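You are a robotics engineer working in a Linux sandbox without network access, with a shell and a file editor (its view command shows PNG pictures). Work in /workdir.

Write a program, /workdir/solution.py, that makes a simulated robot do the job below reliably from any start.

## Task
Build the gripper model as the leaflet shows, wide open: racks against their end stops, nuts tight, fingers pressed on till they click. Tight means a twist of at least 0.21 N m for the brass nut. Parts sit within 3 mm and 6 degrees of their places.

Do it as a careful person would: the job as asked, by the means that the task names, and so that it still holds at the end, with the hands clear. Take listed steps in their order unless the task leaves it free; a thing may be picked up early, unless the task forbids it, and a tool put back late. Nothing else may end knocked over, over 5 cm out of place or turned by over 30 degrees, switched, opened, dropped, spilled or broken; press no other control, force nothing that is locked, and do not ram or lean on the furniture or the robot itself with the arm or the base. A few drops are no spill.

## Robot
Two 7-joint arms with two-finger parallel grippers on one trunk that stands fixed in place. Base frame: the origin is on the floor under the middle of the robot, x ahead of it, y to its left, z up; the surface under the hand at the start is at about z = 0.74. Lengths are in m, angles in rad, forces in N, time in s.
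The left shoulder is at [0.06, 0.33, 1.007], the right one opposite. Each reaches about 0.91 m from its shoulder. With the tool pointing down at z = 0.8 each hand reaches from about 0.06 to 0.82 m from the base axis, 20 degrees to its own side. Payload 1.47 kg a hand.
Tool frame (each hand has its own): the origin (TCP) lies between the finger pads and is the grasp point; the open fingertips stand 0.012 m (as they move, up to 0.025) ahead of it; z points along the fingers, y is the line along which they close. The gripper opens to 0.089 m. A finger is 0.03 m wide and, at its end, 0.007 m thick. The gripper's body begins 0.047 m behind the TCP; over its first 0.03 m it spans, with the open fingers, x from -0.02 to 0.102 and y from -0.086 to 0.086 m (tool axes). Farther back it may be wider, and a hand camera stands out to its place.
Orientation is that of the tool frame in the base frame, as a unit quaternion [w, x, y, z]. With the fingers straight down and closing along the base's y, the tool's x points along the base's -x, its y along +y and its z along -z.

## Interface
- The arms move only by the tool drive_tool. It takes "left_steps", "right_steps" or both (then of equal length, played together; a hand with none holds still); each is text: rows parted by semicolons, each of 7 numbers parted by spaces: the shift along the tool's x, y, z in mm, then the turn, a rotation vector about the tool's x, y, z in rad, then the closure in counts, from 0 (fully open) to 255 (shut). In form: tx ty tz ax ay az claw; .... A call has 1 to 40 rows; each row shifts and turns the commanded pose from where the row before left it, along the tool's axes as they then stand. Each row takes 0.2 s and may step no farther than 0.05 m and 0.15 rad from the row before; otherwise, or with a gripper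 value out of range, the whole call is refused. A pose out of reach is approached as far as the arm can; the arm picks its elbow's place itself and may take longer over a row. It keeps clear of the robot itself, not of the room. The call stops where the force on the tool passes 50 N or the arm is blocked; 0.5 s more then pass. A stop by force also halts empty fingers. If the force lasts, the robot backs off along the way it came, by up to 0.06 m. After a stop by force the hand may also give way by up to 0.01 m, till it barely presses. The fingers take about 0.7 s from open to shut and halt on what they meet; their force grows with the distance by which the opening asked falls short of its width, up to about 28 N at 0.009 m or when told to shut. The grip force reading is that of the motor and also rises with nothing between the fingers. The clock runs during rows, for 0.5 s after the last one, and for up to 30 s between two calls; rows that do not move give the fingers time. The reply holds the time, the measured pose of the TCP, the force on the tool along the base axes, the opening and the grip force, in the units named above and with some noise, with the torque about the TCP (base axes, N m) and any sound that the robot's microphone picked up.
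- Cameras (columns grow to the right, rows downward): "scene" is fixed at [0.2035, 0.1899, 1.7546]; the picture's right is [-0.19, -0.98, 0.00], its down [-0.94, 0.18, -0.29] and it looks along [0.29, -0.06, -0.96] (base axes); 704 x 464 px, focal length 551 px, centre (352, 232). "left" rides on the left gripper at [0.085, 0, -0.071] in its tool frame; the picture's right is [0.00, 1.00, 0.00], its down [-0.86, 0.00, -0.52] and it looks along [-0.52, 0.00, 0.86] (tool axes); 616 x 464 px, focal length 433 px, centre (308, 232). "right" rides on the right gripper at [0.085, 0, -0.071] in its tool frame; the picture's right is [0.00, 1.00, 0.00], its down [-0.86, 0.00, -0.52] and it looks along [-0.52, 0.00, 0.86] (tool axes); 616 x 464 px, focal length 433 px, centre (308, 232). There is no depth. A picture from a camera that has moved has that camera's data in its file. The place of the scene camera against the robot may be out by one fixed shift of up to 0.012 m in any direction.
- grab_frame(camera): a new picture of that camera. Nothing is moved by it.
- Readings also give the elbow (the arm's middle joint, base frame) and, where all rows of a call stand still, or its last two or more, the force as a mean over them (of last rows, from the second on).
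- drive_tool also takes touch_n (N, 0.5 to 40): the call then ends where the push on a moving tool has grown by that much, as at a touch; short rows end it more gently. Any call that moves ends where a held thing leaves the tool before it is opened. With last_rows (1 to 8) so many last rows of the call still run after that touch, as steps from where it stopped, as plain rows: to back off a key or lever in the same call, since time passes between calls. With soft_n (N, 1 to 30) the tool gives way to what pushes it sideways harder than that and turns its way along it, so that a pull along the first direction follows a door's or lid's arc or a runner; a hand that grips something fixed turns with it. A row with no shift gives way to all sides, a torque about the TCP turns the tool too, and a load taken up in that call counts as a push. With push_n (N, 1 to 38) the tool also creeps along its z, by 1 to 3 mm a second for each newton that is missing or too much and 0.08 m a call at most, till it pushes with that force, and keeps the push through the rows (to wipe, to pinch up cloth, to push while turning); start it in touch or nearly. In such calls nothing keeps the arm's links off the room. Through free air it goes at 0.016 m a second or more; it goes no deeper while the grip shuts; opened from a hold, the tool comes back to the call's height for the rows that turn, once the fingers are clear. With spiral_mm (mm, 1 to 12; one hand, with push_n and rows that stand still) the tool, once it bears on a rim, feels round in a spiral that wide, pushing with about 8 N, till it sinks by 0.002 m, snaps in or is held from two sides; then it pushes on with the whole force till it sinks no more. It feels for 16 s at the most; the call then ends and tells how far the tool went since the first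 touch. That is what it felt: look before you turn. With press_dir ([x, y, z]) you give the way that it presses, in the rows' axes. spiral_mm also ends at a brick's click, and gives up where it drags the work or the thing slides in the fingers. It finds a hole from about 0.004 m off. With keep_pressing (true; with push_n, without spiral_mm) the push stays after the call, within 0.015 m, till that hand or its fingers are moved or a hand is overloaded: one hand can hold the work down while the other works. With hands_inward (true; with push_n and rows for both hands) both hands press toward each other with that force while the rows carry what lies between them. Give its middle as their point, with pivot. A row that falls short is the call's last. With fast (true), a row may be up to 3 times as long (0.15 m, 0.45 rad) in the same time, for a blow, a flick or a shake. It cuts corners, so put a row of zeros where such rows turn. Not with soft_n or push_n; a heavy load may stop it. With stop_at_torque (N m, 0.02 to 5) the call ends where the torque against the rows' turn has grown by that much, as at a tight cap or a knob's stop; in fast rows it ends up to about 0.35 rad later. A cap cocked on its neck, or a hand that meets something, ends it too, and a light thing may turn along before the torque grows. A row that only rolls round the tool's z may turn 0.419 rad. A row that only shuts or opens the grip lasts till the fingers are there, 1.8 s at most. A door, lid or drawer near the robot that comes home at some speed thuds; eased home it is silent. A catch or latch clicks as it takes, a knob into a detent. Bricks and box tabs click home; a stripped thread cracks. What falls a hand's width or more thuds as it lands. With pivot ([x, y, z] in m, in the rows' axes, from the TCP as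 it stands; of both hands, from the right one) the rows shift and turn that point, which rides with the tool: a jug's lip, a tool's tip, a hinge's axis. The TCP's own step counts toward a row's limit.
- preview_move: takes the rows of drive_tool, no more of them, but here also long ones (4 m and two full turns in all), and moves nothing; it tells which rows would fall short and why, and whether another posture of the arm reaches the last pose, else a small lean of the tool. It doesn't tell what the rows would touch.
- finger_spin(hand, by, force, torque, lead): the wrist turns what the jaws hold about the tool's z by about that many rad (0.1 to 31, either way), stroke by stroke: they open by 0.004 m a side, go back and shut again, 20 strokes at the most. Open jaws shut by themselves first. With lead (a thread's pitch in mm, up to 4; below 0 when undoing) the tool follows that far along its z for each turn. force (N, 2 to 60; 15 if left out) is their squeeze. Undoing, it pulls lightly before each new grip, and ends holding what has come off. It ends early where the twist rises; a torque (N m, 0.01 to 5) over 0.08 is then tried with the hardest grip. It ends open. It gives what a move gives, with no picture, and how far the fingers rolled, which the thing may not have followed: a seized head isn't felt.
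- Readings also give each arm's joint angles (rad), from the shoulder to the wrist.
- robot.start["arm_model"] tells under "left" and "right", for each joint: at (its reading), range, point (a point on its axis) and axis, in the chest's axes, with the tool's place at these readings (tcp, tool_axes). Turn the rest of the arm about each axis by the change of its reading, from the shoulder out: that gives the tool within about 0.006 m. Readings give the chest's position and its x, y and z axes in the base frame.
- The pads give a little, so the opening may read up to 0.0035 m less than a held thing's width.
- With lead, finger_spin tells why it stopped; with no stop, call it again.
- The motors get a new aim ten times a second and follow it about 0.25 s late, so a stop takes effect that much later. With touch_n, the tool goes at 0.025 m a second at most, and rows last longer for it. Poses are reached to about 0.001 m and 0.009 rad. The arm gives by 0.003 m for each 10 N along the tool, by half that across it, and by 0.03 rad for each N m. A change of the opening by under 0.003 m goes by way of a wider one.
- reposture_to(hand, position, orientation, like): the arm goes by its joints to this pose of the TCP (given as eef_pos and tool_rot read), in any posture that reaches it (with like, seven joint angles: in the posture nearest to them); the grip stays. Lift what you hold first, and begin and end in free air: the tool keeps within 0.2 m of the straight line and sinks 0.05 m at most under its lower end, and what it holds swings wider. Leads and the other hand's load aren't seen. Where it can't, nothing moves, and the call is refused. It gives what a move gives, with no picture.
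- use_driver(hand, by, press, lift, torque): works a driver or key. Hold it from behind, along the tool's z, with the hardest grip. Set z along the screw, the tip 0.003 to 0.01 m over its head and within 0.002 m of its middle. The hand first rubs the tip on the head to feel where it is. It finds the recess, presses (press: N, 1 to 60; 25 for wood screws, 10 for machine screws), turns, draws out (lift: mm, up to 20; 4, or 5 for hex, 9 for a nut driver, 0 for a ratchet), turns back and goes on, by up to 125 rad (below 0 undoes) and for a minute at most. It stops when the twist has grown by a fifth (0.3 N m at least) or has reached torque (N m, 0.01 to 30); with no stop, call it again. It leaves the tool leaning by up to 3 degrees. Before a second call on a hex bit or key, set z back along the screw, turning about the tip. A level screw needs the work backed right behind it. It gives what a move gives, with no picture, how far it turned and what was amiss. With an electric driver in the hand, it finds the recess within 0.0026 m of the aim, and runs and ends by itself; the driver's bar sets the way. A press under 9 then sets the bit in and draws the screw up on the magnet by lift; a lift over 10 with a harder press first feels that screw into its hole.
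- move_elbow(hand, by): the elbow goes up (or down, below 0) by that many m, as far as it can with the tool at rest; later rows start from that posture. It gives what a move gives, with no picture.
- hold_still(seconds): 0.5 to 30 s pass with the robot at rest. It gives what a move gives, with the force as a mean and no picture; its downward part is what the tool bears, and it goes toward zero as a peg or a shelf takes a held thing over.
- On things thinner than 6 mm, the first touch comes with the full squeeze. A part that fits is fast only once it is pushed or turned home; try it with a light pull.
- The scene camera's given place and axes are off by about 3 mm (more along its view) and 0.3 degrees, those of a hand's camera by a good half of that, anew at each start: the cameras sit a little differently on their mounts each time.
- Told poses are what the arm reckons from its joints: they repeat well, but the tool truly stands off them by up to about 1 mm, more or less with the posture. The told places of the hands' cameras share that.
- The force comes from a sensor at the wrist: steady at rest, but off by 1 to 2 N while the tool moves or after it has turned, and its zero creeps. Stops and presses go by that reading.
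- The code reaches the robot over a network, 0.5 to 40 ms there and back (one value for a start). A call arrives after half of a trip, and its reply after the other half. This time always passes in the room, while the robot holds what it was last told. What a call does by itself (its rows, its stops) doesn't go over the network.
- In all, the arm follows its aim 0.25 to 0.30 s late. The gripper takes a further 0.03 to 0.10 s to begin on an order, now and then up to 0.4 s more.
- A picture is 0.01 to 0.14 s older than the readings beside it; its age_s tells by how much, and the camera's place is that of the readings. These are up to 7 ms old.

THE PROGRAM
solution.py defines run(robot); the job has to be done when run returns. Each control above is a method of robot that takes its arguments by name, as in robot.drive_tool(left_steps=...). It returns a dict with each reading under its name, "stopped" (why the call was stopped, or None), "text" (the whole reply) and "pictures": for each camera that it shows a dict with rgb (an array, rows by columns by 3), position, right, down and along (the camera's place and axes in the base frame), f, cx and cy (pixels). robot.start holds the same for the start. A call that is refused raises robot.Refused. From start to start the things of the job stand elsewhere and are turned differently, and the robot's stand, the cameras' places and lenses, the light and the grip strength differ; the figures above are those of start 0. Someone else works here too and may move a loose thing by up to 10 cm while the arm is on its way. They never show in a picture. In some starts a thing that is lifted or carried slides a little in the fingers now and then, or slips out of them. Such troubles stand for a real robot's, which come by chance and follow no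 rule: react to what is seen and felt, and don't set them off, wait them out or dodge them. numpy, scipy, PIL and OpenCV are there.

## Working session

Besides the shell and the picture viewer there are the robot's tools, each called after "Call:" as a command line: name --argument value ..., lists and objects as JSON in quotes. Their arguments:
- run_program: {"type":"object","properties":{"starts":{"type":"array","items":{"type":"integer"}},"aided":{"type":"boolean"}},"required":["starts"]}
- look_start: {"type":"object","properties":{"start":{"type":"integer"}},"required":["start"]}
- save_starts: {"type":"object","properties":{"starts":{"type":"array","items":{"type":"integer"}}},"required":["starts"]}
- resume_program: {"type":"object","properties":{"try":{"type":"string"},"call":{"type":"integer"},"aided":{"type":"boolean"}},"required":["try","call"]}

Start 0 reads:
time_s: 0.0
left_eef_pos: [0.3741, 0.2725, 1.0713]
left_tool_rot: [0.0, 0.0, 1.0, 0.0]
left_wrist_force: [0.0, 0.0, 0.0]
left_torque: [0.0, 0.0, 0.0]
left_width: 0.0888
left_grasp_force: 0.0
left_joint angles: [1.393, -0.899, -0.752, 2.196, -0.567, 1.67, -2.339]
left_elbow: [0.0588, 0.538, 1.2199]
right_eef_pos: [0.4453, -0.1265, 1.0298]
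right_tool_rot: [0.0, 0.0, 1.0, 0.0]
right_wrist_force: [0.0, 0.0, 0.0]
right_torque: [0.0, 0.0, 0.0]
right_width: 0.0888
right_grasp_force: 0.1
right_joint angles: [0.805, -0.152, -0.298, 2.018, -0.047, 1.271, -2.616]
right_elbow: [0.0751, -0.3369, 1.3041]
chest position: [-0.0, -0.0, 1.0069]
chest axes: [[1.0, 0.0, 0.0], [0.0, 1.0, 0.0], [0.0, 0.0, 1.0]]
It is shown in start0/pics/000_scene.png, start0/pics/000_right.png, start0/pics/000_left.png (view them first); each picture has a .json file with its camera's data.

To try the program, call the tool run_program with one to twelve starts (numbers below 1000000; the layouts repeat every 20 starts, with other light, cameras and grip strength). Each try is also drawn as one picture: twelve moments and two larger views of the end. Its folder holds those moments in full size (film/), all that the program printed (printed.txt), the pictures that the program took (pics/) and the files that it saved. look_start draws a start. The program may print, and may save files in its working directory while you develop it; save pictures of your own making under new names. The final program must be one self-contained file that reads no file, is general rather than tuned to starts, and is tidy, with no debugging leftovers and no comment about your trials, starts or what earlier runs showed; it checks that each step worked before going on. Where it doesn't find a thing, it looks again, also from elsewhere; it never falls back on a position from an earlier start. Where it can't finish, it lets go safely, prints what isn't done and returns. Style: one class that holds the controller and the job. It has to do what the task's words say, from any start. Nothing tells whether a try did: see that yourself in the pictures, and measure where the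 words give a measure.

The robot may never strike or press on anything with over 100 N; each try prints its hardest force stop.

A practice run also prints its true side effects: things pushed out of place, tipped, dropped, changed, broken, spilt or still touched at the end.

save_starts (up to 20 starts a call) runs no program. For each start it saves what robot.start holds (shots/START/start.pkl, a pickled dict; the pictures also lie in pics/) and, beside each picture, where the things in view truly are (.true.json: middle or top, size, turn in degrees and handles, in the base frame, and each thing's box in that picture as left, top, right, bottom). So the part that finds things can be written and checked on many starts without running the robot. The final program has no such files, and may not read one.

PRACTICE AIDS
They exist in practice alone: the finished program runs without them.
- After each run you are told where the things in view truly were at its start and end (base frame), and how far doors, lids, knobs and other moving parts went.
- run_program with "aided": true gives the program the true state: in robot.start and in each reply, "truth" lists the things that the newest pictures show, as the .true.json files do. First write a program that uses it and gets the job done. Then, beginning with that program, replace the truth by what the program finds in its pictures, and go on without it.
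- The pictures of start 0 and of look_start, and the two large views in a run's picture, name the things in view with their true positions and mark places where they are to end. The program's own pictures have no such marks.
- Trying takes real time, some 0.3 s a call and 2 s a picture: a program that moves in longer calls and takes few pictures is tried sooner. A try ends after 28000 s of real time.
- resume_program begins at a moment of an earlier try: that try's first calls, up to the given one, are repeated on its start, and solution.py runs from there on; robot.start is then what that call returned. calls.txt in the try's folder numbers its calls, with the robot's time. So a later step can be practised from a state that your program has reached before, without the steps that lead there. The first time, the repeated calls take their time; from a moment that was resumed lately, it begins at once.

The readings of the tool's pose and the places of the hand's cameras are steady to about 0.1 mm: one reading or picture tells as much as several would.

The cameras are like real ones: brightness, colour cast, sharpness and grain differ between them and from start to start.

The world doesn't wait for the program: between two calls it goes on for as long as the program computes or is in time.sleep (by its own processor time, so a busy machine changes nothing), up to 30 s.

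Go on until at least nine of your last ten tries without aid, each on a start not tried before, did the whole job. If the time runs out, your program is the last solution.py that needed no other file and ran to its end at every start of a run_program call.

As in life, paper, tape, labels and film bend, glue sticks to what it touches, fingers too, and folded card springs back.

```bash
cd /workdir; ls -laR . | head -50; for f in start0/pics/*.json; do echo $f; cat $f; echo; done; nproc; free -g; python3 --version
```

```text
.:
total 16
drwxr-xr-x  4 agent agent 4096 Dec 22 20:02 .
drwxr-xr-x 22 root  root  4096 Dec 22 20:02 ..
drwxr-xr-x  2 agent agent 4096 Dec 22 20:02 pics
drwxr-xr-x  3 agent agent 4096 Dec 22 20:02 start0

./pics:
total 8
drwxr-xr-x 2 agent agent 4096 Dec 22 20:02 .
drwxr-xr-x 4 agent agent 4096 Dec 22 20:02 ..

./start0:
total 12
drwxr-xr-x 3 agent agent 4096 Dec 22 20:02 .
drwxr-xr-x 4 agent agent 4096 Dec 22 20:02 ..
drwxr-xr-x 2 agent agent 4096 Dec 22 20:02 pics

./start0/pics:
total 1196
drwxr-xr-x 2 agent agent   4096 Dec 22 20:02 .
drwxr-xr-x 3 agent agent   4096 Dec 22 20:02 ..
-rw-r--r-- 1 agent agent    192 Jan  1  1970 000_left.json
-rw-r--r-- 1 agent agent 399794 Jan  1  1970 000_left.png
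-rw-r--r-- 1 agent agent    196 Jan  1  1970 000_right.json
-rw-r--r-- 1 agent agent 372542 Jan  1  1970 000_right.png
-rw-r--r-- 1 agent agent    197 Jan  1  1970 000_scene.json
-rw-r--r-- 1 agent agent 427543 Jan  1  1970 000_scene.png
start0/pics/000_left.json
{"position": [0.2884, 0.2721, 1.1414], "right": [0.0022, 1.0, 0.0002], "down": [0.8559, -0.002, 0.517], "along": [0.517, -0.001, -0.8559], "f": 432.6, "cx": 308.0, "cy": 232.0, "age_s": 0.085}
start0/pics/000_right.json
{"position": [0.3602, -0.1266, 1.1007], "right": [0.0026, 1.0, -0.0001], "down": [0.8558, -0.0021, 0.5173], "along": [0.5173, -0.0014, -0.8558], "f": 432.6, "cx": 308.0, "cy": 232.0, "age_s": 0.1}
start0/pics/000_scene.json
{"position": [0.2035, 0.1899, 1.7546], "right": [-0.1883, -0.9821, 0.0], "down": [-0.9391, 0.18, -0.2927], "along": [0.2875, -0.0551, -0.9562], "f": 551.1, "cx": 352.0, "cy": 232.0, "age_s": 0.106}
2
               total        used        free      shared  buff/cache   available
Mem:               3           0           3           0           0           3
Swap:              0           0           0
Python 3.13.15
```

View /workdir/start0/pics/000_scene.png

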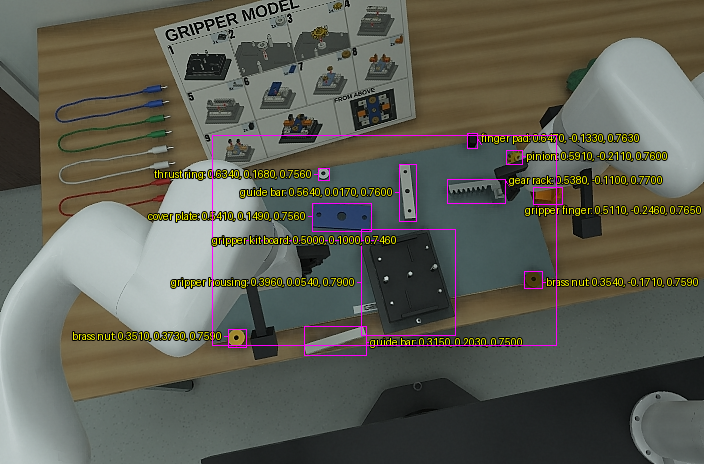

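View /workdir/start0/pics/000_right.png

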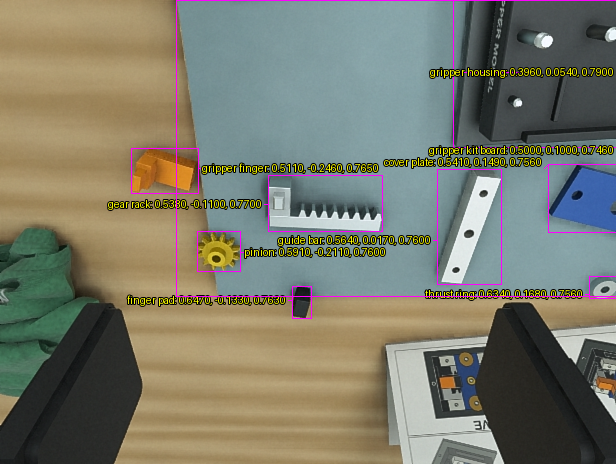

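View /workdir/start0/pics/000_left.png

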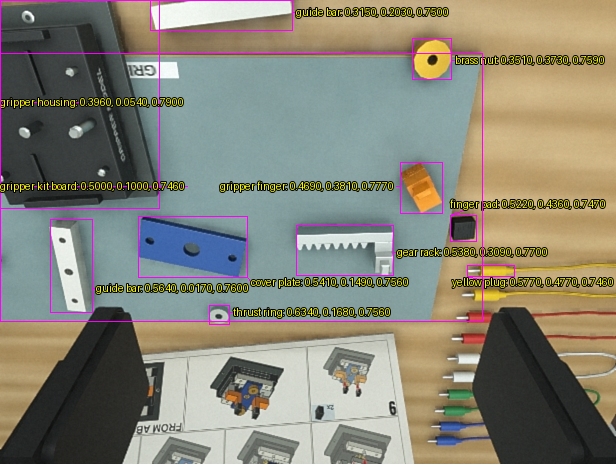

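Call:
save_starts --starts '[0,1,2,3,4,5,6,7,8,9,10,11,12,13,14,15,16,17,18,19]'

```text
shots/0: start.pkl, pics/000_scene.true.json, pics/000_right.true.json, pics/000_left.true.json
shots/1: start.pkl, pics/000_scene.true.json, pics/000_right.true.json, pics/000_left.true.json
shots/2: start.pkl, pics/000_scene.true.json, pics/000_right.true.json, pics/000_left.true.json
shots/3: start.pkl, pics/000_scene.true.json, pics/000_right.true.json, pics/000_left.true.json
shots/4: start.pkl, pics/000_scene.true.json, pics/000_right.true.json, pics/000_left.true.json
shots/5: start.pkl, pics/000_scene.true.json, pics/000_right.true.json, pics/000_left.true.json
shots/6: start.pkl, pics/000_scene.true.json, pics/000_right.true.json, pics/000_left.true.json
shots/7: start.pkl, pics/000_scene.true.json, pics/000_right.true.json, pics/000_left.true.json
shots/8: start.pkl, pics/000_scene.true.json, pics/000_right.true.json, pics/000_left.true.json
shots/9: start.pkl, pics/000_scene.true.json, pics/000_right.true.json, pics/000_left.true.json
shots/10: start.pkl, pics/000_scene.true.json, pics/000_right.true.json, pics/000_left.true.json
shots/11: start.pkl, pics/000_scene.true.json, pics/000_right.true.json, pics/000_left.true.json
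shots/12: start.pkl, pics/000_scene.true.json, pics/000_right.true.json, pics/000_left.true.json
shots/13: start.pkl, pics/000_scene.true.json, pics/000_right.true.json, pics/000_left.true.json
shots/14: start.pkl, pics/000_scene.true.json, pics/000_right.true.json, pics/000_left.true.json
shots/15: start.pkl, pics/000_scene.true.json, pics/000_right.true.json, pics/000_left.true.json
shots/16: start.pkl, pics/000_scene.true.json, pics/000_right.true.json, pics/000_left.true.json
shots/17: start.pkl, pics/000_scene.true.json, pics/000_right.true.json, pics/000_left.true.json
shots/18: start.pkl, pics/000_scene.true.json, pics/000_right.true.json, pics/000_left.true.json
shots/19: start.pkl, pics/000_scene.true.json, pics/000_right.true.json, pics/000_left.true.json
```

```bash
cd /workdir; ls -R shots | head -40; python3 -c "
import pickle
d=pickle.load(open('shots/0/start.pkl','rb'))
for k,v in d.items():
    if k=='pictures': print(k, {a:{b:(c.shape if hasattr(c,'shape') else c) for b,c in p.items()} for a,p in v.items()})
    else: print(k,v)
"; cat shots/0/pics/*scene*.true.json; pip list 2>/dev/null
```

```text
shots:
0
1
10
11
12
13
14
15
16
17
18
19
2
3
4
5
6
7
8
9

shots/0:
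pics
start.pkl

shots/0/pics:
000_left.json
000_left.png
000_left.true.json
000_right.json
000_right.png
000_right.true.json
000_scene.json
000_scene.png
000_scene.true.json

shots/1:
pics
start.pkl
stopped None
text time_s: 0.0
left_eef_pos: [0.3741, 0.2725, 1.0713]
left_tool_rot: [0.0, 0.0, 1.0, 0.0]
left_wrist_force: [0.0, 0.0, 0.0]
left_torque: [0.0, 0.0, 0.0]
left_width: 0.0888
left_grasp_force: 0.0
left_joint angles: [1.393, -0.899, -0.752, 2.196, -0.567, 1.67, -2.339]
left_elbow: [0.0588, 0.538, 1.2199]
right_eef_pos: [0.4453, -0.1265, 1.0298]
right_tool_rot: [0.0, 0.0, 1.0, 0.0]
right_wrist_force: [0.0, 0.0, 0.0]
right_torque: [0.0, 0.0, 0.0]
right_width: 0.0888
right_grasp_force: 0.1
right_joint angles: [0.805, -0.152, -0.298, 2.018, -0.047, 1.271, -2.616]
right_elbow: [0.0751, -0.3369, 1.3041]
chest position: [-0.0, -0.0, 1.0069]
chest axes: [[1.0, 0.0, 0.0], [0.0, 1.0, 0.0], [0.0, 0.0, 1.0]]
time_s 0.0
left_eef_pos [0.3741, 0.2725, 1.0713]
left_tool_rot [0.0, 0.0, 1.0, 0.0]
left_wrist_force [0.0, 0.0, 0.0]
left_torque [0.0, 0.0, 0.0]
left_width 0.0888
left_grasp_force 0.0
left_joint angles [1.393, -0.899, -0.752, 2.196, -0.567, 1.67, -2.339]
left_elbow [0.0588, 0.538, 1.2199]
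right_eef_pos [0.4453, -0.1265, 1.0298]
right_tool_rot [0.0, 0.0, 1.0, 0.0]
right_wrist_force [0.0, 0.0, 0.0]
right_torque [0.0, 0.0, 0.0]
right_width 0.0888
right_grasp_force 0.1
right_joint angles [0.805, -0.152, -0.298, 2.018, -0.047, 1.271, -2.616]
right_elbow [0.0751, -0.3369, 1.3041]
chest position [-0.0, -0.0, 1.0069]
chest axes [[1.0, 0.0, 0.0], [0.0, 1.0, 0.0], [0.0, 0.0, 1.0]]
pictures {'scene': {'position': (3,), 'right': (3,), 'down': (3,), 'along': (3,), 'f': 551.1, 'cx': 352.0, 'cy': 232.0, 'age_s': 0.106, 'rgb': (464, 704, 3)}, 'right': {'position': (3,), 'right': (3,), 'down': (3,), 'along': (3,), 'f': 432.6, 'cx': 308.0, 'cy': 232.0, 'age_s': 0.1, 'rgb': (464, 616, 3)}, 'left': {'position': (3,), 'right': (3,), 'down': (3,), 'along': (3,), 'f': 432.6, 'cx': 308.0, 'cy': 232.0, 'age_s': 0.085, 'rgb': (464, 616, 3)}}
arm_model {'left': {'at': [1.39242, -0.89832, -0.75259, 2.1965, -0.56688, 1.66958, -2.33944], 'range': [[-3.05433, 3.05433], [-2.02458, 2.05949], [-3.05433, 3.05433], [-0.05236, 3.15905], [-3.05433, 3.05433], [-1.65806, 3.10669], [-3.05433, 3.05433]], 'point': [[0.06, 0.33, 0.0], [0.06, 0.33, 0.0], [0.0193, 0.5556, 0.1825], [0.0589, 0.5384, 0.2125], [0.3213, 0.327, 0.3111], [0.3213, 0.327, 0.3111], [0.3741, 0.2724, 0.2141]], 'axis': [[0.0, 0.0, -1.0], [0.9841, 0.1774, 0.0], [0.1388, -0.7698, -0.623], [0.6428, 0.5486, -0.5346], [-0.6919, 0.7153, -0.098], [0.7188, 0.6952, -0.0002], [0.0006, -0.0003, 1.0]], 'slides': [False, False, False, False, False, False, False], 'tcp': [0.374, 0.2724, 0.0643], 'tool_axes': [[-1.0, -0.0001, 0.0006], [-0.0001, 1.0, 0.0003], [-0.0006, 0.0003, -1.0]]}, 'right': {'at': [0.80529, -0.15184, -0.29758, 2.01743, -0.04643, 1.2699, -2.61642], 'range': [[-3.05433, 3.05433], [-2.02458, 2.05949], [-3.05433, 3.05433], [-0.05236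, 3.15905], [-3.05433, 3.05433], [-1.65806, 3.10669], [-3.05433, 3.05433]], 'point': [[0.06, -0.33, 0.0], [0.06, -0.33, 0.0], [0.0293, -0.362, 0.2896], [0.0748, -0.3368, 0.2972], [0.3795, -0.1646, 0.2696], [0.3795, -0.1646, 0.2696], [0.4453, -0.1266, 0.1726]], 'axis': [[0.0, 0.0, 1.0], [-0.721, 0.6929, 0.0], [-0.1048, -0.1091, 0.9885], [-0.4885, 0.8715, 0.0444], [0.8266, 0.4784, -0.2965], [-0.5009, 0.8655, 0.0], [-0.0002, -0.0001, -1.0]], 'slides': [False, False, False, False, False, False, False], 'tcp': [0.4453, -0.1266, 0.0228], 'tool_axes': [[-1.0, 0.0005, 0.0002], [0.0005, 1.0, -0.0001], [-0.0002, -0.0001, -1.0]]}}
{"time_s": 0.0, "things": [{"name": "gripper housing", "centre": [0.396, 0.054, 0.79], "size": [0.17, 0.132, 0.078], "yaw": 3.0, "tilt": 1, "foot_top_z": [0.749, 0.83], "box": [361, 229, 455, 335]}, {"name": "thrust ring", "centre": [0.634, 0.168, 0.756], "size": [0.022, 0.022, 0.008], "yaw": -85.0, "tilt": 0, "foot_top_z": [0.752, 0.76], "box": [318, 168, 329, 180]}, {"name": "pinion", "centre": [0.591, -0.211, 0.76], "size": [0.041, 0.041, 0.016], "yaw": -139.0, "tilt": 0, "foot_top_z": [0.752, 0.768], "box": [506, 150, 522, 164]}, {"name": "cover plate", "centre": [0.541, 0.149, 0.756], "size": [0.048, 0.108, 0.008], "yaw": -14.0, "tilt": 0, "foot_top_z": [0.752, 0.76], "box": [312, 203, 371, 231]}, {"name": "guide bar", "centre": [0.315, 0.203, 0.75], "size": [0.11, 0.02, 0.016], "yaw": 96.0, "tilt": 90, "foot_top_z": [0.74, 0.76], "box": [304, 326, 366, 355]}, {"name": "gear rack", "centre": [0.538, 0.309, 0.77], "size": [0.098, 0.043, 0.036], "yaw": -88.0, "tilt": 0, "foot_top_z": [0.752, 0.787]}, {"name": "finger pad", "centre": [0.522, 0.436, 0.747], "size": [0.014, 0.022, 0.022], "yaw": 101.0, "tilt": 90, "foot_top_z": [0.74, 0.754]}, {"name": "guide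 bar", "centre": [0.564, 0.017, 0.76], "size": [0.11, 0.02, 0.016], "yaw": 173.0, "tilt": 0, "foot_top_z": [0.752, 0.768], "box": [399, 164, 416, 221]}, {"name": "gear rack", "centre": [0.538, -0.11, 0.77], "size": [0.098, 0.043, 0.036], "yaw": 87.0, "tilt": 0, "foot_top_z": [0.752, 0.787], "box": [447, 179, 505, 203]}, {"name": "finger pad", "centre": [0.647, -0.133, 0.763], "size": [0.014, 0.022, 0.022], "yaw": -103.0, "tilt": 0, "foot_top_z": [0.752, 0.774], "box": [467, 133, 477, 148]}, {"name": "brass nut", "centre": [0.351, 0.373, 0.759], "size": [0.03, 0.03, 0.015], "yaw": -122.0, "tilt": 0, "foot_top_z": [0.752, 0.767], "box": [228, 329, 246, 347]}, {"name": "gripper finger", "centre": [0.469, 0.381, 0.777], "size": [0.042, 0.022, 0.05], "yaw": -148.0, "tilt": 0, "foot_top_z": [0.752, 0.802]}, {"name": "brass nut", "centre": [0.354, -0.171, 0.759], "size": [0.03, 0.03, 0.015], "yaw": 162.0, "tilt": 0, "foot_top_z": [0.752, 0.767], "box": [524, 271, 542, 288]}, {"name": "gripper finger", "centre": [0.511, -0.246, 0.765], "size": [0.042, 0.022, 0.05], "yaw": -108.0, "tilt": 0, "foot_top_z": [0.74, 0.79], "box": [533, 187, 562, 204]}, {"name": "gripper kit board", "centre": [0.5, 0.1, 0.746], "size": [0.64, 0.3, 0.012], "yaw": -90.0, "tilt": 0, "foot_top_z": [0.74, 0.752], "box": [212, 135, 556, 345]}, {"name": "yellow plug", "centre": [0.577, 0.477, 0.746], "size": [0.013, 0.013, 0.051], "yaw": -11.0, "tilt": 90, "foot_top_z": [0.74, 0.753]}]}
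```

```bash
cd /workdir; python3 -m pip list 2>/dev/null; which gcc g++ cc; python3 -c "
import cv2,numpy,scipy,PIL;print(cv2.__version__,numpy.__version__,scipy.__version__,PIL.__version__)"
mkdir -p v; python3 -c "
import pickle,cv2,numpy as np
ims=[]
for s in range(20):
    d=pickle.load(open(f'shots/{s}/start.pkl','rb'))
    ims.append(d['pictures']['scene']['rgb'][:,:,::-1])
    print(s,d['left_eef_pos'],d['right_eef_pos'],d['left_tool_rot'],d['right_tool_rot'],d['pictures']['scene']['position'],d['pictures']['scene']['f'],d['pictures']['left']['f'],d['pictures']['right']['f'],d['chest position'])
for k in range(0,20,4):
    cv2.imwrite(f'v/sc{k}.png',np.vstack([np.hstack(ims[k:k+2]),np.hstack(ims[k+2:k+4])]))
"
```

```text
4.12.0 2.3.5 1.16.1 12.3.0
0 [0.3741, 0.2725, 1.0713] [0.4453, -0.1265, 1.0298] [0.0, 0.0, 1.0, 0.0] [0.0, 0.0, 1.0, 0.0] [0.2035 0.1899 1.7546] 551.1 432.6 432.6 [-0.0, -0.0, 1.0069]
1 [0.4269, 0.179, 1.0762] [0.3591, -0.1563, 1.1188] [0.0, 0.0, 1.0, 0.0] [0.001, 0.001, 1.0, 0.001] [ 0.0245 -0.027   1.7689] 571.5 432.6 432.6 [0.0001, -0.0, 1.007]
2 [0.4169, 0.2027, 1.0376] [0.4358, -0.1573, 1.0111] [0.0, 0.0, 1.0, -0.001] [0.0, 0.001, 1.0, 0.0] [0.059  0.1617 2.0801] 637.4 432.6 432.6 [0.0001, 0.0001, 1.007]
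3 [0.4734, 0.2475, 1.0138] [0.4329, -0.1637, 1.0581] [0.001, -0.001, 1.0, 0.0] [0.001, -0.001, 1.0, 0.0] [0.0183 0.0406 2.1655] 637.4 432.6 432.6 [0.0, -0.0, 1.0072]
4 [0.3731, 0.1202, 1.113] [0.3621, -0.149, 1.1018] [0.0, -0.002, 1.0, -0.001] [0.0, -0.001, 1.0, 0.0] [-0.0791  0.032   2.0936] 637.4 432.6 432.6 [-0.0002, -0.0001, 1.0069]
5 [0.4487, 0.1132, 1.0227] [0.546, -0.3404, 1.0412] [0.0, 0.0, 1.0, 0.0] [0.001, -0.001, 1.0, 0.0] [-0.008  -0.0529  1.7227] 637.4 432.6 432.6 [-0.0, -0.0, 1.0069]
6 [0.4633, 0.3229, 1.0089] [0.4568, -0.0751, 1.0215] [0.0, 0.0, 1.0, 0.0] [0.001, 0.0, 1.0, 0.0] [0.0901 0.1379 1.7289] 570.9 432.6 432.6 [0.0, -0.0, 1.0068]
7 [0.4459, 0.2442, 1.0283] [0.3746, -0.115, 1.085] [0.0, 0.0, 1.0, 0.0] [0.0, -0.001, 1.0, 0.001] [0.292  0.1786 1.7761] 590.3 432.6 432.6 [0.0001, 0.0002, 1.0071]
8 [0.4784, 0.4121, 1.0245] [0.4615, -0.034, 1.0185] [0.0, 0.0, 1.0, 0.0] [0.0, 0.0, 1.0, 0.0] [0.2911 0.212  1.7993] 637.4 432.6 432.6 [-0.0001, 0.0002, 1.0069]
9 [0.4247, 0.1826, 1.0664] [0.4309, -0.1687, 1.0645] [0.0, 0.001, 1.0, 0.0] [0.001, 0.0, 1.0, 0.0] [ 0.2017 -0.0146  1.7697] 471.8 432.6 432.6 [0.0001, -0.0001, 1.007]
10 [0.2802, 0.6644, 1.0886] [0.3892, -0.0368, 1.0948] [0.0, 0.0, 1.0, -0.001] [0.0, -0.001, 1.0, 0.0] [0.0537 0.1701 1.8714] 637.4 432.6 432.6 [-0.0001, 0.0001, 1.007]
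11 [0.4253, 0.2867, 1.0207] [0.3841, -0.0757, 1.0899] [0.0, 0.0, 1.0, 0.0] [0.0, -0.001, 1.0, 0.0] [ 0.0991 -0.0863  1.7399] 562.8 432.6 432.6 [-0.0001, 0.0001, 1.0071]
12 [0.4479, 0.1183, 1.0234] [0.4175, -0.2, 1.0225] [0.0, 0.0, 1.0, 0.0] [0.0, -0.001, 1.0, 0.0] [0.2138 0.6639 1.3708] 565.0 432.6 432.6 [0.0001, 0.0001, 1.0071]
13 [0.3522, 0.1709, 1.0963] [0.4292, -0.1748, 1.0657] [0.0, -0.001, 1.0, 0.0] [0.001, 0.001, 1.0, 0.0] [0.1264 0.1468 2.1307] 637.4 432.6 432.6 [0.0001, -0.0002, 1.0072]
14 [0.4263, 0.1803, 1.0088] [0.4072, -0.2198, 1.0592] [0.0, 0.0, 1.0, 0.0] [0.001, 0.0, 1.0, 0.0] [0.1723 0.6827 1.3913] 605.3 432.6 432.6 [0.0001, -0.0, 1.0071]
15 [0.3819, 0.0887, 1.0684] [0.3579, -0.2929, 1.1163] [0.0, 0.001, 1.0, 0.0] [0.0, -0.002, 1.0, 0.001] [0.2992 0.137  1.8005] 566.6 432.6 432.6 [0.0001, 0.0, 1.0068]
16 [0.3766, 0.109, 1.1127] [0.4142, -0.2069, 1.0595] [0.001, -0.001, 1.0, 0.0] [0.0, 0.0, 1.0, 0.0] [0.2278 0.7081 1.3589] 566.4 432.6 432.6 [0.0, 0.0, 1.0069]
17 [0.3733, 0.1187, 1.0985] [0.4187, -0.1971, 1.0255] [0.0, 0.0, 1.0, 0.0] [0.001, -0.001, 1.0, 0.001] [-0.0586  0.0734  2.0929] 637.4 432.6 432.6 [0.0001, 0.0001, 1.0073]
18 [0.3708, 0.126, 1.0787] [0.4171, -0.2004, 1.0206] [0.001, 0.001, 1.0, 0.0] [0.0, 0.0, 1.0, 0.0] [ 0.0677 -0.7191  1.1986] 636.5 432.6 432.6 [0.0002, 0.0001, 1.0069]
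19 [0.4349, 0.158, 1.0114] [0.4259, -0.1814, 1.0167] [-0.001, -0.001, 1.0, 0.0] [0.0, 0.0, 1.0, 0.0] [0.1464 0.1291 2.0783] 637.4 432.6 432.6 [-0.0001, -0.0001, 1.007]which: no gcc in (/usr/local/sbin:/usr/local/bin:/usr/sbin:/usr/bin:/sbin:/bin)
which: no g++ in (/usr/local/sbin:/usr/local/bin:/usr/sbin:/usr/bin:/sbin:/bin)
which: no cc in (/usr/local/sbin:/usr/local/bin:/usr/sbin:/usr/bin:/sbin:/bin)
```

View /workdir/v/sc0.png

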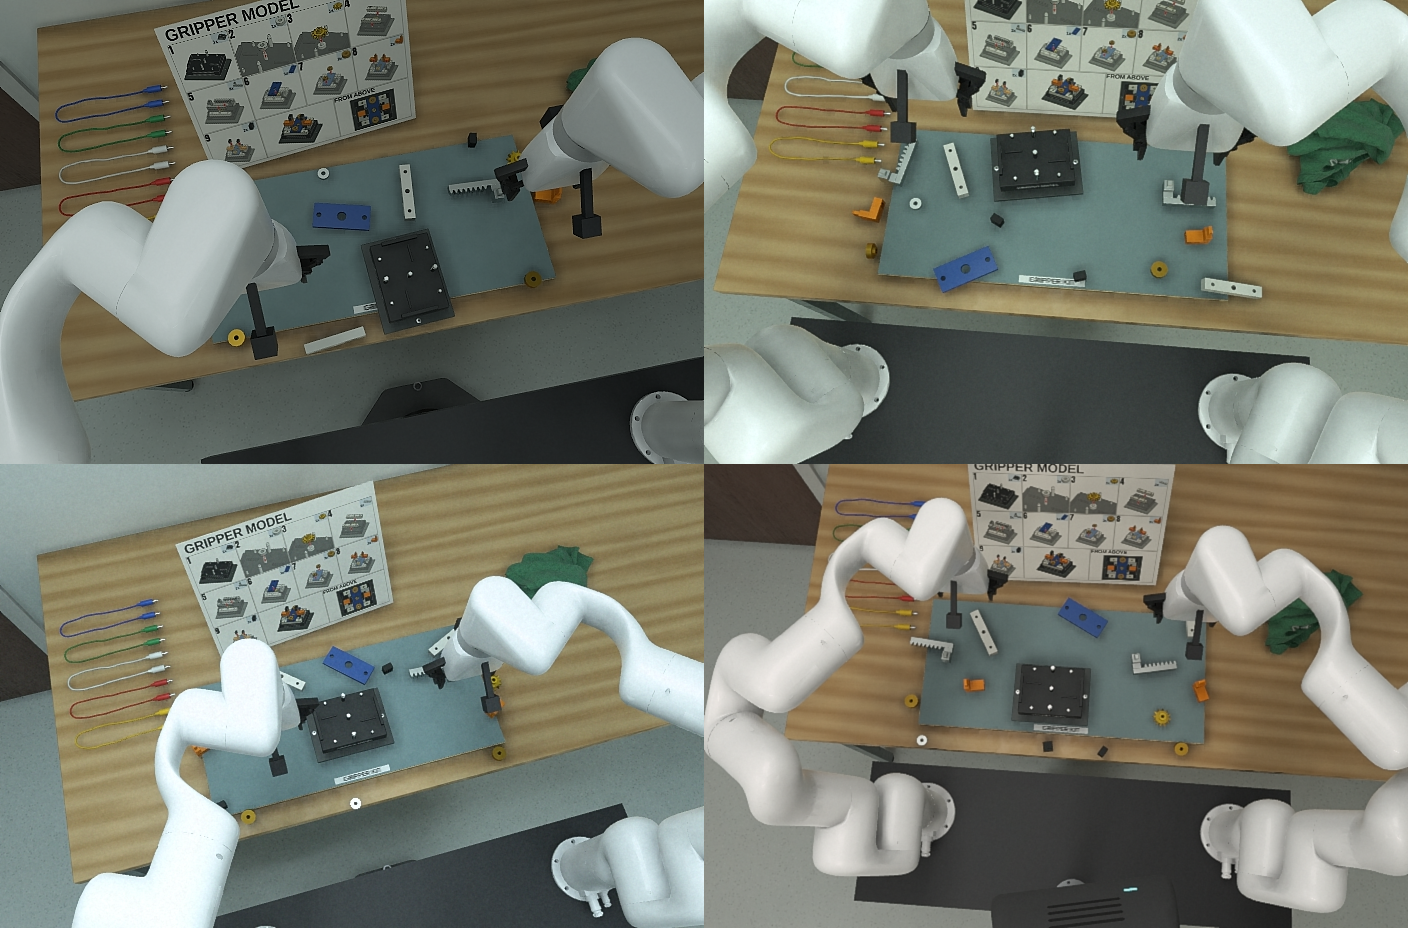

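```bash
cd /workdir; cat > truth.py <<'E'
import json,glob
def load(s):
    out=[]
    for c in ['scene','left','right']:
        for t in json.load(open(f'shots/{s}/pics/000_{c}.true.json'))['things']:
            if not any(o['name']==t['name'] and o['centre']==t['centre'] for o in out): out.append(t)
    return out
E
python3 -c "
from truth import load
import collections
by=collections.defaultdict(list)
for s in range(20):
    for t in load(s): by[t['name']].append((s,t))
for n,l in by.items():
    print('==',n,len(l),set(tuple(t['size']) for s,t in l), set(k for s,t in l for k in t))
    if n in ('gripper housing','gripper kit board','thrust ring','pinion','cover plate'):
        for s,t in l: print('  ',s,t['centre'],t['yaw'],t['tilt'],t['foot_top_z'])
    else:
        print('  ',collections.Counter((t['tilt'],round(t['foot_top_z'][1]-t['foot_top_z'][0],3)) for s,t in l))
"
```

```text
== gripper housing 20 {(0.17, 0.132, 0.078)} {'name', 'tilt', 'yaw', 'foot_top_z', 'box', 'size', 'centre'}
   0 [0.396, 0.054, 0.79] 3.0 1 [0.749, 0.83]
   1 [0.485, 0.048, 0.791] -81.0 0 [0.752, 0.83]
   2 [0.475, 0.05, 0.791] -90.0 0 [0.752, 0.83]
   3 [0.338, 0.076, 0.791] 90.0 0 [0.752, 0.83]
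   4 [0.425, 0.05, 0.791] -90.0 0 [0.752, 0.83]
   5 [0.307, -0.022, 0.791] 70.0 0 [0.752, 0.83]
   6 [0.423, 0.028, 0.791] -94.0 0 [0.752, 0.83]
   7 [0.475, 0.15, 0.791] -90.0 0 [0.752, 0.83]
   8 [0.475, 0.15, 0.791] -90.0 0 [0.752, 0.83]
   9 [0.475, 0.1, 0.791] -90.0 0 [0.752, 0.83]
   10 [0.359, 0.108, 0.79] -2.0 1 [0.75, 0.83]
   11 [0.375, 0.1, 0.791] -90.0 0 [0.752, 0.83]
   12 [0.491, -0.016, 0.791] -47.0 0 [0.752, 0.83]
   13 [0.412, 0.073, 0.791] -45.0 0 [0.752, 0.83]
   14 [0.475, 0.0, 0.791] -90.0 0 [0.752, 0.83]
   15 [0.51, -0.039, 0.791] 94.0 0 [0.752, 0.83]
   16 [0.392, 0.014, 0.791] 103.0 0 [0.752, 0.83]
   17 [0.448, 0.094, 0.791] 4.0 0 [0.752, 0.83]
   18 [0.483, -0.011, 0.791] 175.0 0 [0.752, 0.83]
   19 [0.438, 0.138, 0.79] 89.0 1 [0.749, 0.83]
== thrust ring 20 {(0.022, 0.022, 0.008)} {'name', 'tilt', 'yaw', 'foot_top_z', 'box', 'size', 'centre'}
   0 [0.634, 0.168, 0.756] -85.0 0 [0.752, 0.76]
   1 [0.39, 0.268, 0.756] 4.0 0 [0.752, 0.76]
   2 [0.307, 0.079, 0.744] -126.0 0 [0.74, 0.748]
   3 [0.216, 0.357, 0.744] 28.0 0 [0.74, 0.748]
   4 [0.294, 0.028, 0.751] -79.0 50 [0.738, 0.764]
   5 [0.248, 0.304, 0.744] 125.0 0 [0.74, 0.748]
   6 [0.42, 0.18, 0.756] -16.0 0 [0.752, 0.76]
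   7 [0.32, 0.376, 0.744] -128.0 0 [0.74, 0.748]
   8 [0.344, 0.124, 0.751] 90.0 49 [0.74, 0.762]
   9 [0.329, 0.201, 0.744] 44.0 0 [0.74, 0.748]
   10 [0.281, 0.261, 0.744] 89.0 0 [0.74, 0.748]
   11 [0.41, 0.23, 0.756] 37.0 0 [0.752, 0.76]
   12 [0.437, 0.125, 0.756] 29.0 0 [0.752, 0.76]
   13 [0.587, 0.354, 0.756] -130.0 0 [0.752, 0.76]
   14 [0.366, 0.097, 0.756] 69.0 0 [0.752, 0.76]
   15 [0.655, 0.342, 0.744] 43.0 180 [0.74, 0.748]
   16 [0.269, -0.183, 0.744] -82.0 0 [0.74, 0.748]
   17 [0.4, 0.362, 0.756] 43.0 0 [0.752, 0.76]
   18 [0.357, 0.238, 0.744] -41.0 0 [0.74, 0.748]
   19 [0.37, -0.074, 0.744] 109.0 0 [0.74, 0.748]
== pinion 20 {(0.041, 0.041, 0.016)} {'name', 'tilt', 'yaw', 'foot_top_z', 'box', 'size', 'centre'}
   0 [0.591, -0.211, 0.76] -139.0 0 [0.752, 0.768]
   1 [0.561, -0.279, 0.756] 93.0 25 [0.74, 0.772]
   2 [0.493, -0.291, 0.748] 180.0 0 [0.74, 0.756]
   3 [0.303, -0.173, 0.76] -35.0 0 [0.752, 0.768]
   4 [0.585, -0.156, 0.76] 26.0 0 [0.752, 0.768]
   5 [0.369, -0.22, 0.76] 77.0 0 [0.752, 0.768]
   6 [0.297, -0.234, 0.76] 129.0 0 [0.752, 0.768]
   7 [0.345, 0.167, 0.758] -138.0 34 [0.735, 0.781]
   8 [0.377, -0.09, 0.76] 88.0 0 [0.752, 0.768]
   9 [0.485, -0.241, 0.754] 99.0 17 [0.739, 0.768]
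   10 [0.564, -0.013, 0.76] 50.0 0 [0.752, 0.768]
   11 [0.277, -0.094, 0.76] 157.0 0 [0.752, 0.768]
   12 [0.435, -0.35, 0.748] 112.0 0 [0.74, 0.756]
   13 [0.373, -0.161, 0.76] 86.0 0 [0.752, 0.768]
   14 [0.442, -0.187, 0.76] -42.0 0 [0.752, 0.768]
   15 [0.5, -0.34, 0.754] 143.0 18 [0.737, 0.77]
   16 [0.555, -0.325, 0.758] -25.0 34 [0.736, 0.781]
   17 [0.387, -0.073, 0.76] 13.0 0 [0.752, 0.768]
   18 [0.392, 0.122, 0.757] 153.0 28 [0.737, 0.777]
   19 [0.467, 0.004, 0.76] -134.0 0 [0.752, 0.768]
== cover plate 20 {(0.048, 0.108, 0.008)} {'name', 'tilt', 'yaw', 'foot_top_z', 'box', 'size', 'centre'}
   0 [0.541, 0.149, 0.756] -14.0 0 [0.752, 0.76]
   1 [0.271, 0.158, 0.756] 28.0 0 [0.752, 0.76]
   2 [0.611, 0.013, 0.756] -44.0 0 [0.752, 0.76]
   3 [0.525, 0.017, 0.756] -28.0 0 [0.752, 0.76]
   4 [0.575, -0.245, 0.756] -95.0 0 [0.752, 0.76]
   5 [0.508, -0.05, 0.756] -2.0 0 [0.752, 0.76]
   6 [0.304, 0.244, 0.756] -178.0 0 [0.752, 0.76]
   7 [0.615, 0.068, 0.756] 3.0 0 [0.752, 0.76]
   8 [0.62, 0.078, 0.756] -125.0 0 [0.752, 0.76]
   9 [0.598, 0.054, 0.756] 13.0 0 [0.752, 0.76]
   10 [0.504, 0.215, 0.756] -93.0 0 [0.752, 0.76]
   11 [0.525, 0.06, 0.756] 163.0 0 [0.752, 0.76]
   12 [0.674, 0.084, 0.756] 133.0 0 [0.752, 0.76]
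   13 [0.597, 0.103, 0.756] 161.0 0 [0.752, 0.76]
   14 [0.624, 0.045, 0.756] -137.0 0 [0.752, 0.76]
   15 [0.673, -0.056, 0.756] -21.0 0 [0.752, 0.76]
   16 [0.551, 0.04, 0.756] 172.0 0 [0.752, 0.76]
   17 [0.619, -0.034, 0.756] -46.0 0 [0.752, 0.76]
   18 [0.678, 0.02, 0.756] 160.0 0 [0.752, 0.76]
   19 [0.663, 0.148, 0.756] -105.0 0 [0.752, 0.76]
== guide bar 40 {(0.11, 0.02, 0.016)} {'name', 'tilt', 'yaw', 'foot_top_z', 'box', 'size', 'centre'}
   Counter({(0, 0.016): 33, (90, 0.02): 2, (12, 0.04): 1, (0, 0.017): 1, (6, 0.022): 1, (6, 0.027): 1, (11, 0.038): 1})
== gear rack 40 {(0.098, 0.043, 0.036)} {'name', 'tilt', 'yaw', 'foot_top_z', 'box', 'size', 'centre'}
   Counter({(0, 0.035): 40})
== finger pad 40 {(0.014, 0.022, 0.022)} {'name', 'tilt', 'yaw', 'foot_top_z', 'box', 'size', 'centre'}
   Counter({(0, 0.022): 34, (90, 0.014): 4, (90, 0.022): 2})
== brass nut 38 {(0.03, 0.03, 0.015)} {'name', 'tilt', 'yaw', 'foot_top_z', 'box', 'size', 'centre'}
   Counter({(0, 0.015): 29, (21, 0.028): 2, (90, 0.036): 1, (22, 0.03): 1, (22, 0.028): 1, (50, 0.037): 1, (23, 0.03): 1, (46, 0.041): 1, (55, 0.039): 1})
== gripper finger 38 {(0.042, 0.022, 0.05)} {'name', 'tilt', 'yaw', 'foot_top_z', 'box', 'size', 'centre'}
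   Counter({(0, 0.05): 34, (90, 0.022): 3, (23, 0.062): 1})
== gripper kit board 17 {(0.64, 0.3, 0.012)} {'name', 'tilt', 'yaw', 'foot_top_z', 'box', 'size', 'centre'}
   0 [0.5, 0.1, 0.746] -90.0 0 [0.74, 0.752]
   1 [0.4, 0.0, 0.746] -90.0 0 [0.74, 0.752]
   2 [0.5, 0.05, 0.746] -90.0 0 [0.74, 0.752]
   4 [0.45, 0.05, 0.746] -90.0 0 [0.74, 0.752]
   5 [0.4, -0.05, 0.746] -90.0 0 [0.74, 0.752]
   7 [0.5, 0.15, 0.746] -90.0 0 [0.74, 0.752]
   9 [0.5, 0.1, 0.746] -90.0 0 [0.74, 0.752]
   10 [0.45, 0.1, 0.746] -90.0 0 [0.74, 0.752]
   11 [0.4, 0.1, 0.746] -90.0 0 [0.74, 0.752]
   12 [0.55, 0.0, 0.746] -90.0 0 [0.74, 0.752]
   13 [0.5, 0.05, 0.746] -90.0 0 [0.74, 0.752]
   14 [0.5, 0.0, 0.746] -90.0 0 [0.74, 0.752]
   15 [0.55, 0.0, 0.746] -90.0 0 [0.74, 0.752]
   16 [0.45, 0.0, 0.746] -90.0 0 [0.74, 0.752]
   17 [0.5, 0.05, 0.746] -90.0 0 [0.74, 0.752]
   18 [0.55, 0.05, 0.746] -90.0 0 [0.74, 0.752]
   19 [0.55, 0.1, 0.746] -90.0 0 [0.74, 0.752]
== yellow plug 14 {(0.013, 0.013, 0.051)} {'name', 'tilt', 'yaw', 'foot_top_z', 'box', 'size', 'centre'}
   Counter({(90, 0.013): 14})
== gripper leaflet 2 {(0.42, 0.193, 0.265)} {'name', 'tilt', 'yaw', 'foot_top_z', 'box', 'size', 'centre'}
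   Counter({(0, 0.265): 2})
== red plug 2 {(0.013, 0.013, 0.051)} {'name', 'tilt', 'yaw', 'foot_top_z', 'box', 'size', 'centre'}
   Counter({(90, 0.013): 2})Traceback (most recent call last):
  File "<string>", line 8, in <module>
    print('==',n,len(l),set(tuple(t['size']) for s,t in l), set(k for s,t in l for k in t))
                        ~~~^^^^^^^^^^^^^^^^^^^^^^^^^^^^^^^
  File "<string>", line 8, in <genexpr>
    print('==',n,len(l),set(tuple(t['size']) for s,t in l), set(k for s,t in l for k in t))
                                  ~^^^^^^^^
KeyError: 'size'
```

View /workdir/v/sc12.png

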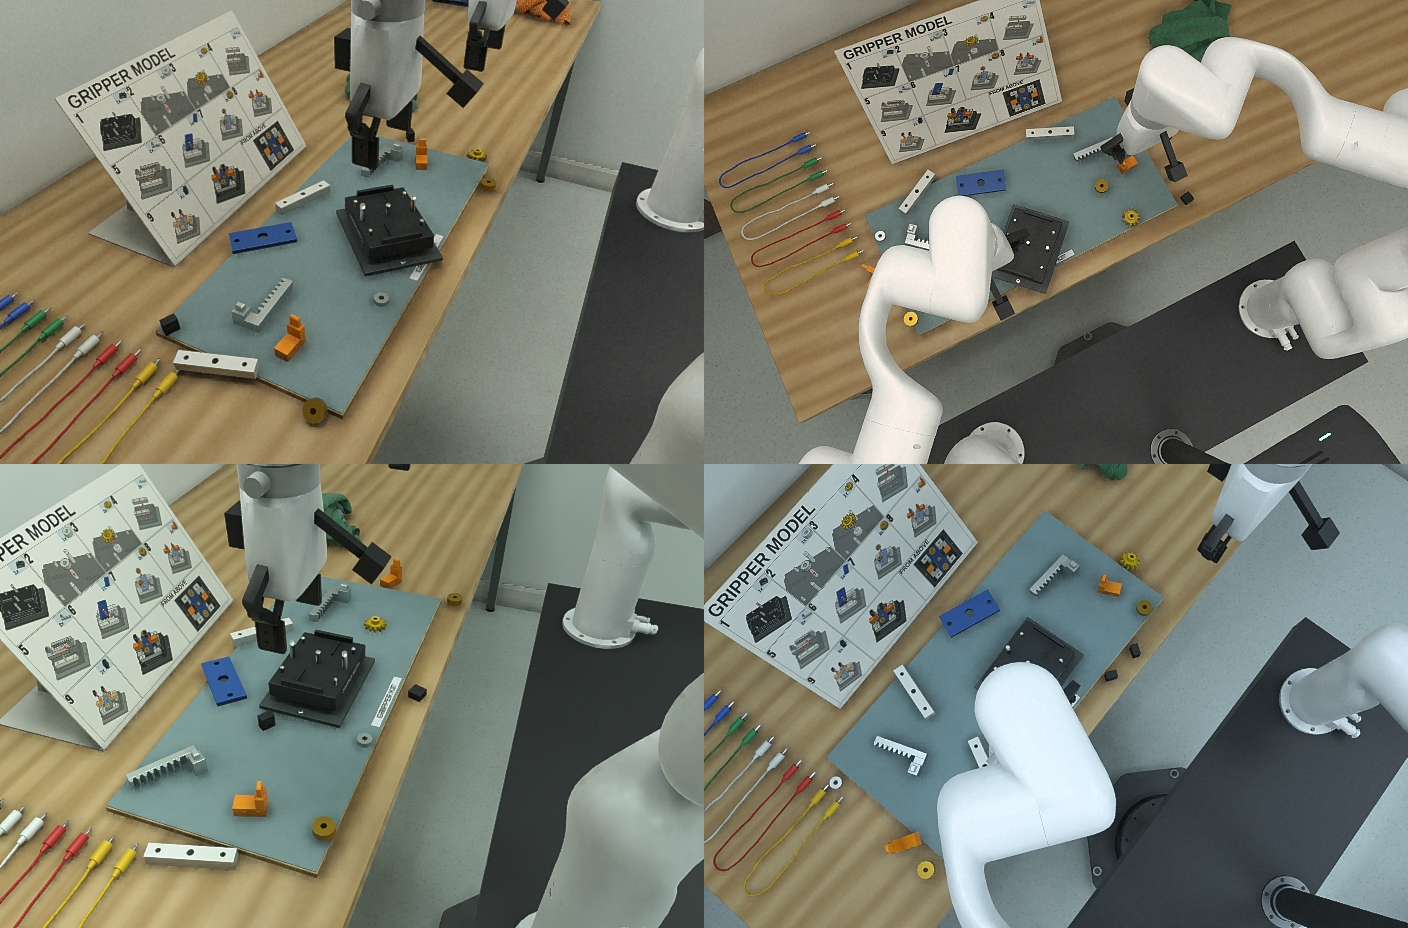

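```bash
cd /workdir; python3 -c "
from truth import load
for s in range(20):
    print('--',s)
    for t in load(s):
        if t['name'] in('gripper kit board','yellow plug','red plug'): continue
        if t.get('tilt',1)>1 or t['name']=='gripper leaflet' or 'size' not in t: print('    ',{k:v for k,v in t.items() if k not in ('box','size')})
"; python3 - <<'E'
from truth import load
import numpy as np
for n in ['guide bar','gear rack','finger pad','brass nut','gripper finger']:
    P=np.array([t['centre'] for s in range(20) for t in load(s) if t['name']==n])
    print(n,P.min(0),P.max(0))
E
```

```text
-- 0
     {'name': 'guide bar', 'centre': [0.315, 0.203, 0.75], 'yaw': 96.0, 'tilt': 90, 'foot_top_z': [0.74, 0.76]}
     {'name': 'finger pad', 'centre': [0.522, 0.436, 0.747], 'yaw': 101.0, 'tilt': 90, 'foot_top_z': [0.74, 0.754]}
-- 1
     {'name': 'pinion', 'centre': [0.561, -0.279, 0.756], 'yaw': 93.0, 'tilt': 25, 'foot_top_z': [0.74, 0.772]}
     {'name': 'guide bar', 'centre': [0.271, -0.323, 0.76], 'yaw': 88.0, 'tilt': 12, 'foot_top_z': [0.74, 0.78]}
     {'name': 'brass nut', 'centre': [0.293, 0.335, 0.755], 'yaw': 3.0, 'tilt': 90, 'foot_top_z': [0.737, 0.773]}
     {'name': 'gripper finger', 'centre': [0.377, 0.359, 0.751], 'yaw': 172.0, 'tilt': 90, 'foot_top_z': [0.74, 0.762]}
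-- 2
     {'name': 'brass nut', 'centre': [0.338, 0.301, 0.75], 'yaw': 143.0, 'tilt': 22, 'foot_top_z': [0.735, 0.765]}
-- 3
     {'name': 'finger pad', 'centre': [0.221, 0.076, 0.747], 'yaw': 19.0, 'tilt': 90, 'foot_top_z': [0.74, 0.754]}
     {'name': 'brass nut', 'centre': [0.238, -0.218, 0.75], 'yaw': 104.0, 'tilt': 22, 'foot_top_z': [0.736, 0.764]}
-- 4
     {'name': 'thrust ring', 'centre': [0.294, 0.028, 0.751], 'yaw': -79.0, 'tilt': 50, 'foot_top_z': [0.738, 0.764]}
     {'name': 'brass nut', 'centre': [0.295, -0.282, 0.75], 'yaw': -128.0, 'tilt': 21, 'foot_top_z': [0.736, 0.764]}
-- 5
     {'name': 'gripper leaflet', 'centre': [0.698, 0.011, 0.873], 'yaw': -90.0, 'tilt': 0, 'foot_top_z': [0.74, 1.005]}
-- 6
-- 7
     {'name': 'pinion', 'centre': [0.345, 0.167, 0.758], 'yaw': -138.0, 'tilt': 34, 'foot_top_z': [0.735, 0.781]}
     {'name': 'brass nut', 'centre': [0.337, -0.128, 0.75], 'yaw': -20.0, 'tilt': 21, 'foot_top_z': [0.736, 0.764]}
     {'name': 'gripper leaflet', 'centre': [0.792, 0.135, 0.873], 'yaw': -95.0, 'tilt': 0, 'foot_top_z': [0.74, 1.005]}
-- 8
     {'name': 'thrust ring', 'centre': [0.344, 0.124, 0.751], 'yaw': 90.0, 'tilt': 49, 'foot_top_z': [0.74, 0.762]}
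-- 9
     {'name': 'pinion', 'centre': [0.485, -0.241, 0.754], 'yaw': 99.0, 'tilt': 17, 'foot_top_z': [0.739, 0.768]}
     {'name': 'finger pad', 'centre': [0.322, -0.023, 0.751], 'yaw': -109.0, 'tilt': 90, 'foot_top_z': [0.74, 0.762]}
-- 10
     {'name': 'yellow lead', 'centre': [0.545, 0.595, 0.742], 'corners': [[0.533, 0.675, 0.742], [0.527, 0.5, 0.746], [0.562, 0.5, 0.746], [0.557, 0.675, 0.742]], 'top_z': 0.746}
-- 11
-- 12
     {'name': 'guide bar', 'centre': [0.581, 0.332, 0.759], 'yaw': -162.0, 'tilt': 6, 'foot_top_z': [0.748, 0.77]}
     {'name': 'brass nut', 'centre': [0.433, 0.33, 0.753], 'yaw': 8.0, 'tilt': 50, 'foot_top_z': [0.734, 0.771]}
-- 13
     {'name': 'finger pad', 'centre': [0.356, -0.297, 0.747], 'yaw': 107.0, 'tilt': 90, 'foot_top_z': [0.74, 0.754]}
     {'name': 'gripper finger', 'centre': [0.517, 0.414, 0.751], 'yaw': -52.0, 'tilt': 90, 'foot_top_z': [0.74, 0.762]}
-- 14
     {'name': 'finger pad', 'centre': [0.323, -0.039, 0.747], 'yaw': -19.0, 'tilt': 90, 'foot_top_z': [0.74, 0.754]}
-- 15
     {'name': 'thrust ring', 'centre': [0.655, 0.342, 0.744], 'yaw': 43.0, 'tilt': 180, 'foot_top_z': [0.74, 0.748]}
     {'name': 'pinion', 'centre': [0.5, -0.34, 0.754], 'yaw': 143.0, 'tilt': 18, 'foot_top_z': [0.737, 0.77]}
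     {'name': 'gripper finger', 'centre': [0.484, 0.342, 0.771], 'yaw': 59.0, 'tilt': 23, 'foot_top_z': [0.74, 0.802]}
-- 16
     {'name': 'pinion', 'centre': [0.555, -0.325, 0.758], 'yaw': -25.0, 'tilt': 34, 'foot_top_z': [0.736, 0.781]}
     {'name': 'gripper finger', 'centre': [0.472, -0.363, 0.751], 'yaw': -170.0, 'tilt': 90, 'foot_top_z': [0.74, 0.762]}
-- 17
     {'name': 'guide bar', 'centre': [0.586, 0.38, 0.759], 'yaw': 128.0, 'tilt': 6, 'foot_top_z': [0.746, 0.773]}
-- 18
     {'name': 'pinion', 'centre': [0.392, 0.122, 0.757], 'yaw': 153.0, 'tilt': 28, 'foot_top_z': [0.737, 0.777]}
     {'name': 'guide bar', 'centre': [0.727, 0.279, 0.75], 'yaw': -88.0, 'tilt': 90, 'foot_top_z': [0.74, 0.76]}
     {'name': 'guide bar', 'centre': [0.648, -0.278, 0.759], 'yaw': -94.0, 'tilt': 11, 'foot_top_z': [0.74, 0.778]}
     {'name': 'finger pad', 'centre': [0.383, -0.145, 0.751], 'yaw': -88.0, 'tilt': 90, 'foot_top_z': [0.74, 0.762]}
     {'name': 'brass nut', 'centre': [0.389, 0.332, 0.75], 'yaw': 117.0, 'tilt': 23, 'foot_top_z': [0.735, 0.765]}
-- 19
     {'name': 'brass nut', 'centre': [0.409, 0.43, 0.752], 'yaw': 37.0, 'tilt': 46, 'foot_top_z': [0.732, 0.773]}
     {'name': 'brass nut', 'centre': [0.391, -0.208, 0.753], 'yaw': 159.0, 'tilt': 55, 'foot_top_z': [0.734, 0.773]}
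guide bar [ 0.262 -0.323  0.748] [0.727 0.457 0.76 ]
gear rack [ 0.422 -0.298  0.77 ] [0.609 0.479 0.77 ]
finger pad [ 0.218 -0.354  0.747] [0.692 0.436 0.763]
brass nut [ 0.228 -0.326  0.747] [0.465 0.447 0.759]
gripper finger [ 0.332 -0.363  0.751] [0.522 0.417 0.777]
```

Call:
look_start --start 14

```text
time_s: 0.0
left_eef_pos: [0.4263, 0.1803, 1.0088]
left_tool_rot: [0.0, 0.0, 1.0, 0.0]
left_wrist_force: [0.0, 0.0, 0.0]
left_torque: [0.0, 0.0, 0.0]
left_width: 0.0888
left_grasp_force: 0.1
left_joint angles: [0.677, -0.281, -0.258, 2.201, -0.075, 1.215, -2.686]
left_elbow: [0.043, 0.361, 1.303]
right_eef_pos: [0.4072, -0.2198, 1.0592]
right_tool_rot: [0.001, 0.0, 1.0, 0.0]
right_wrist_force: [0.0, 0.0, 0.0]
right_torque: [0.0, 0.0, 0.0]
right_width: 0.0888
right_grasp_force: 0.1
right_joint angles: [1.361, -0.621, -0.787, 2.14, -0.428, 1.478, -2.423]
right_elbow: [0.067, -0.475, 1.2668]
chest position: [0.0001, -0.0, 1.0071]
chest axes: [[1.0, 0.0004, 0.0], [-0.0004, 1.0, 0.0], [0.0, 0.0, 1.0]]
pictures: runs/002_start14/pics/000_scene.png, runs/002_start14/pics/000_right.png, runs/002_start14/pics/000_left.png
```

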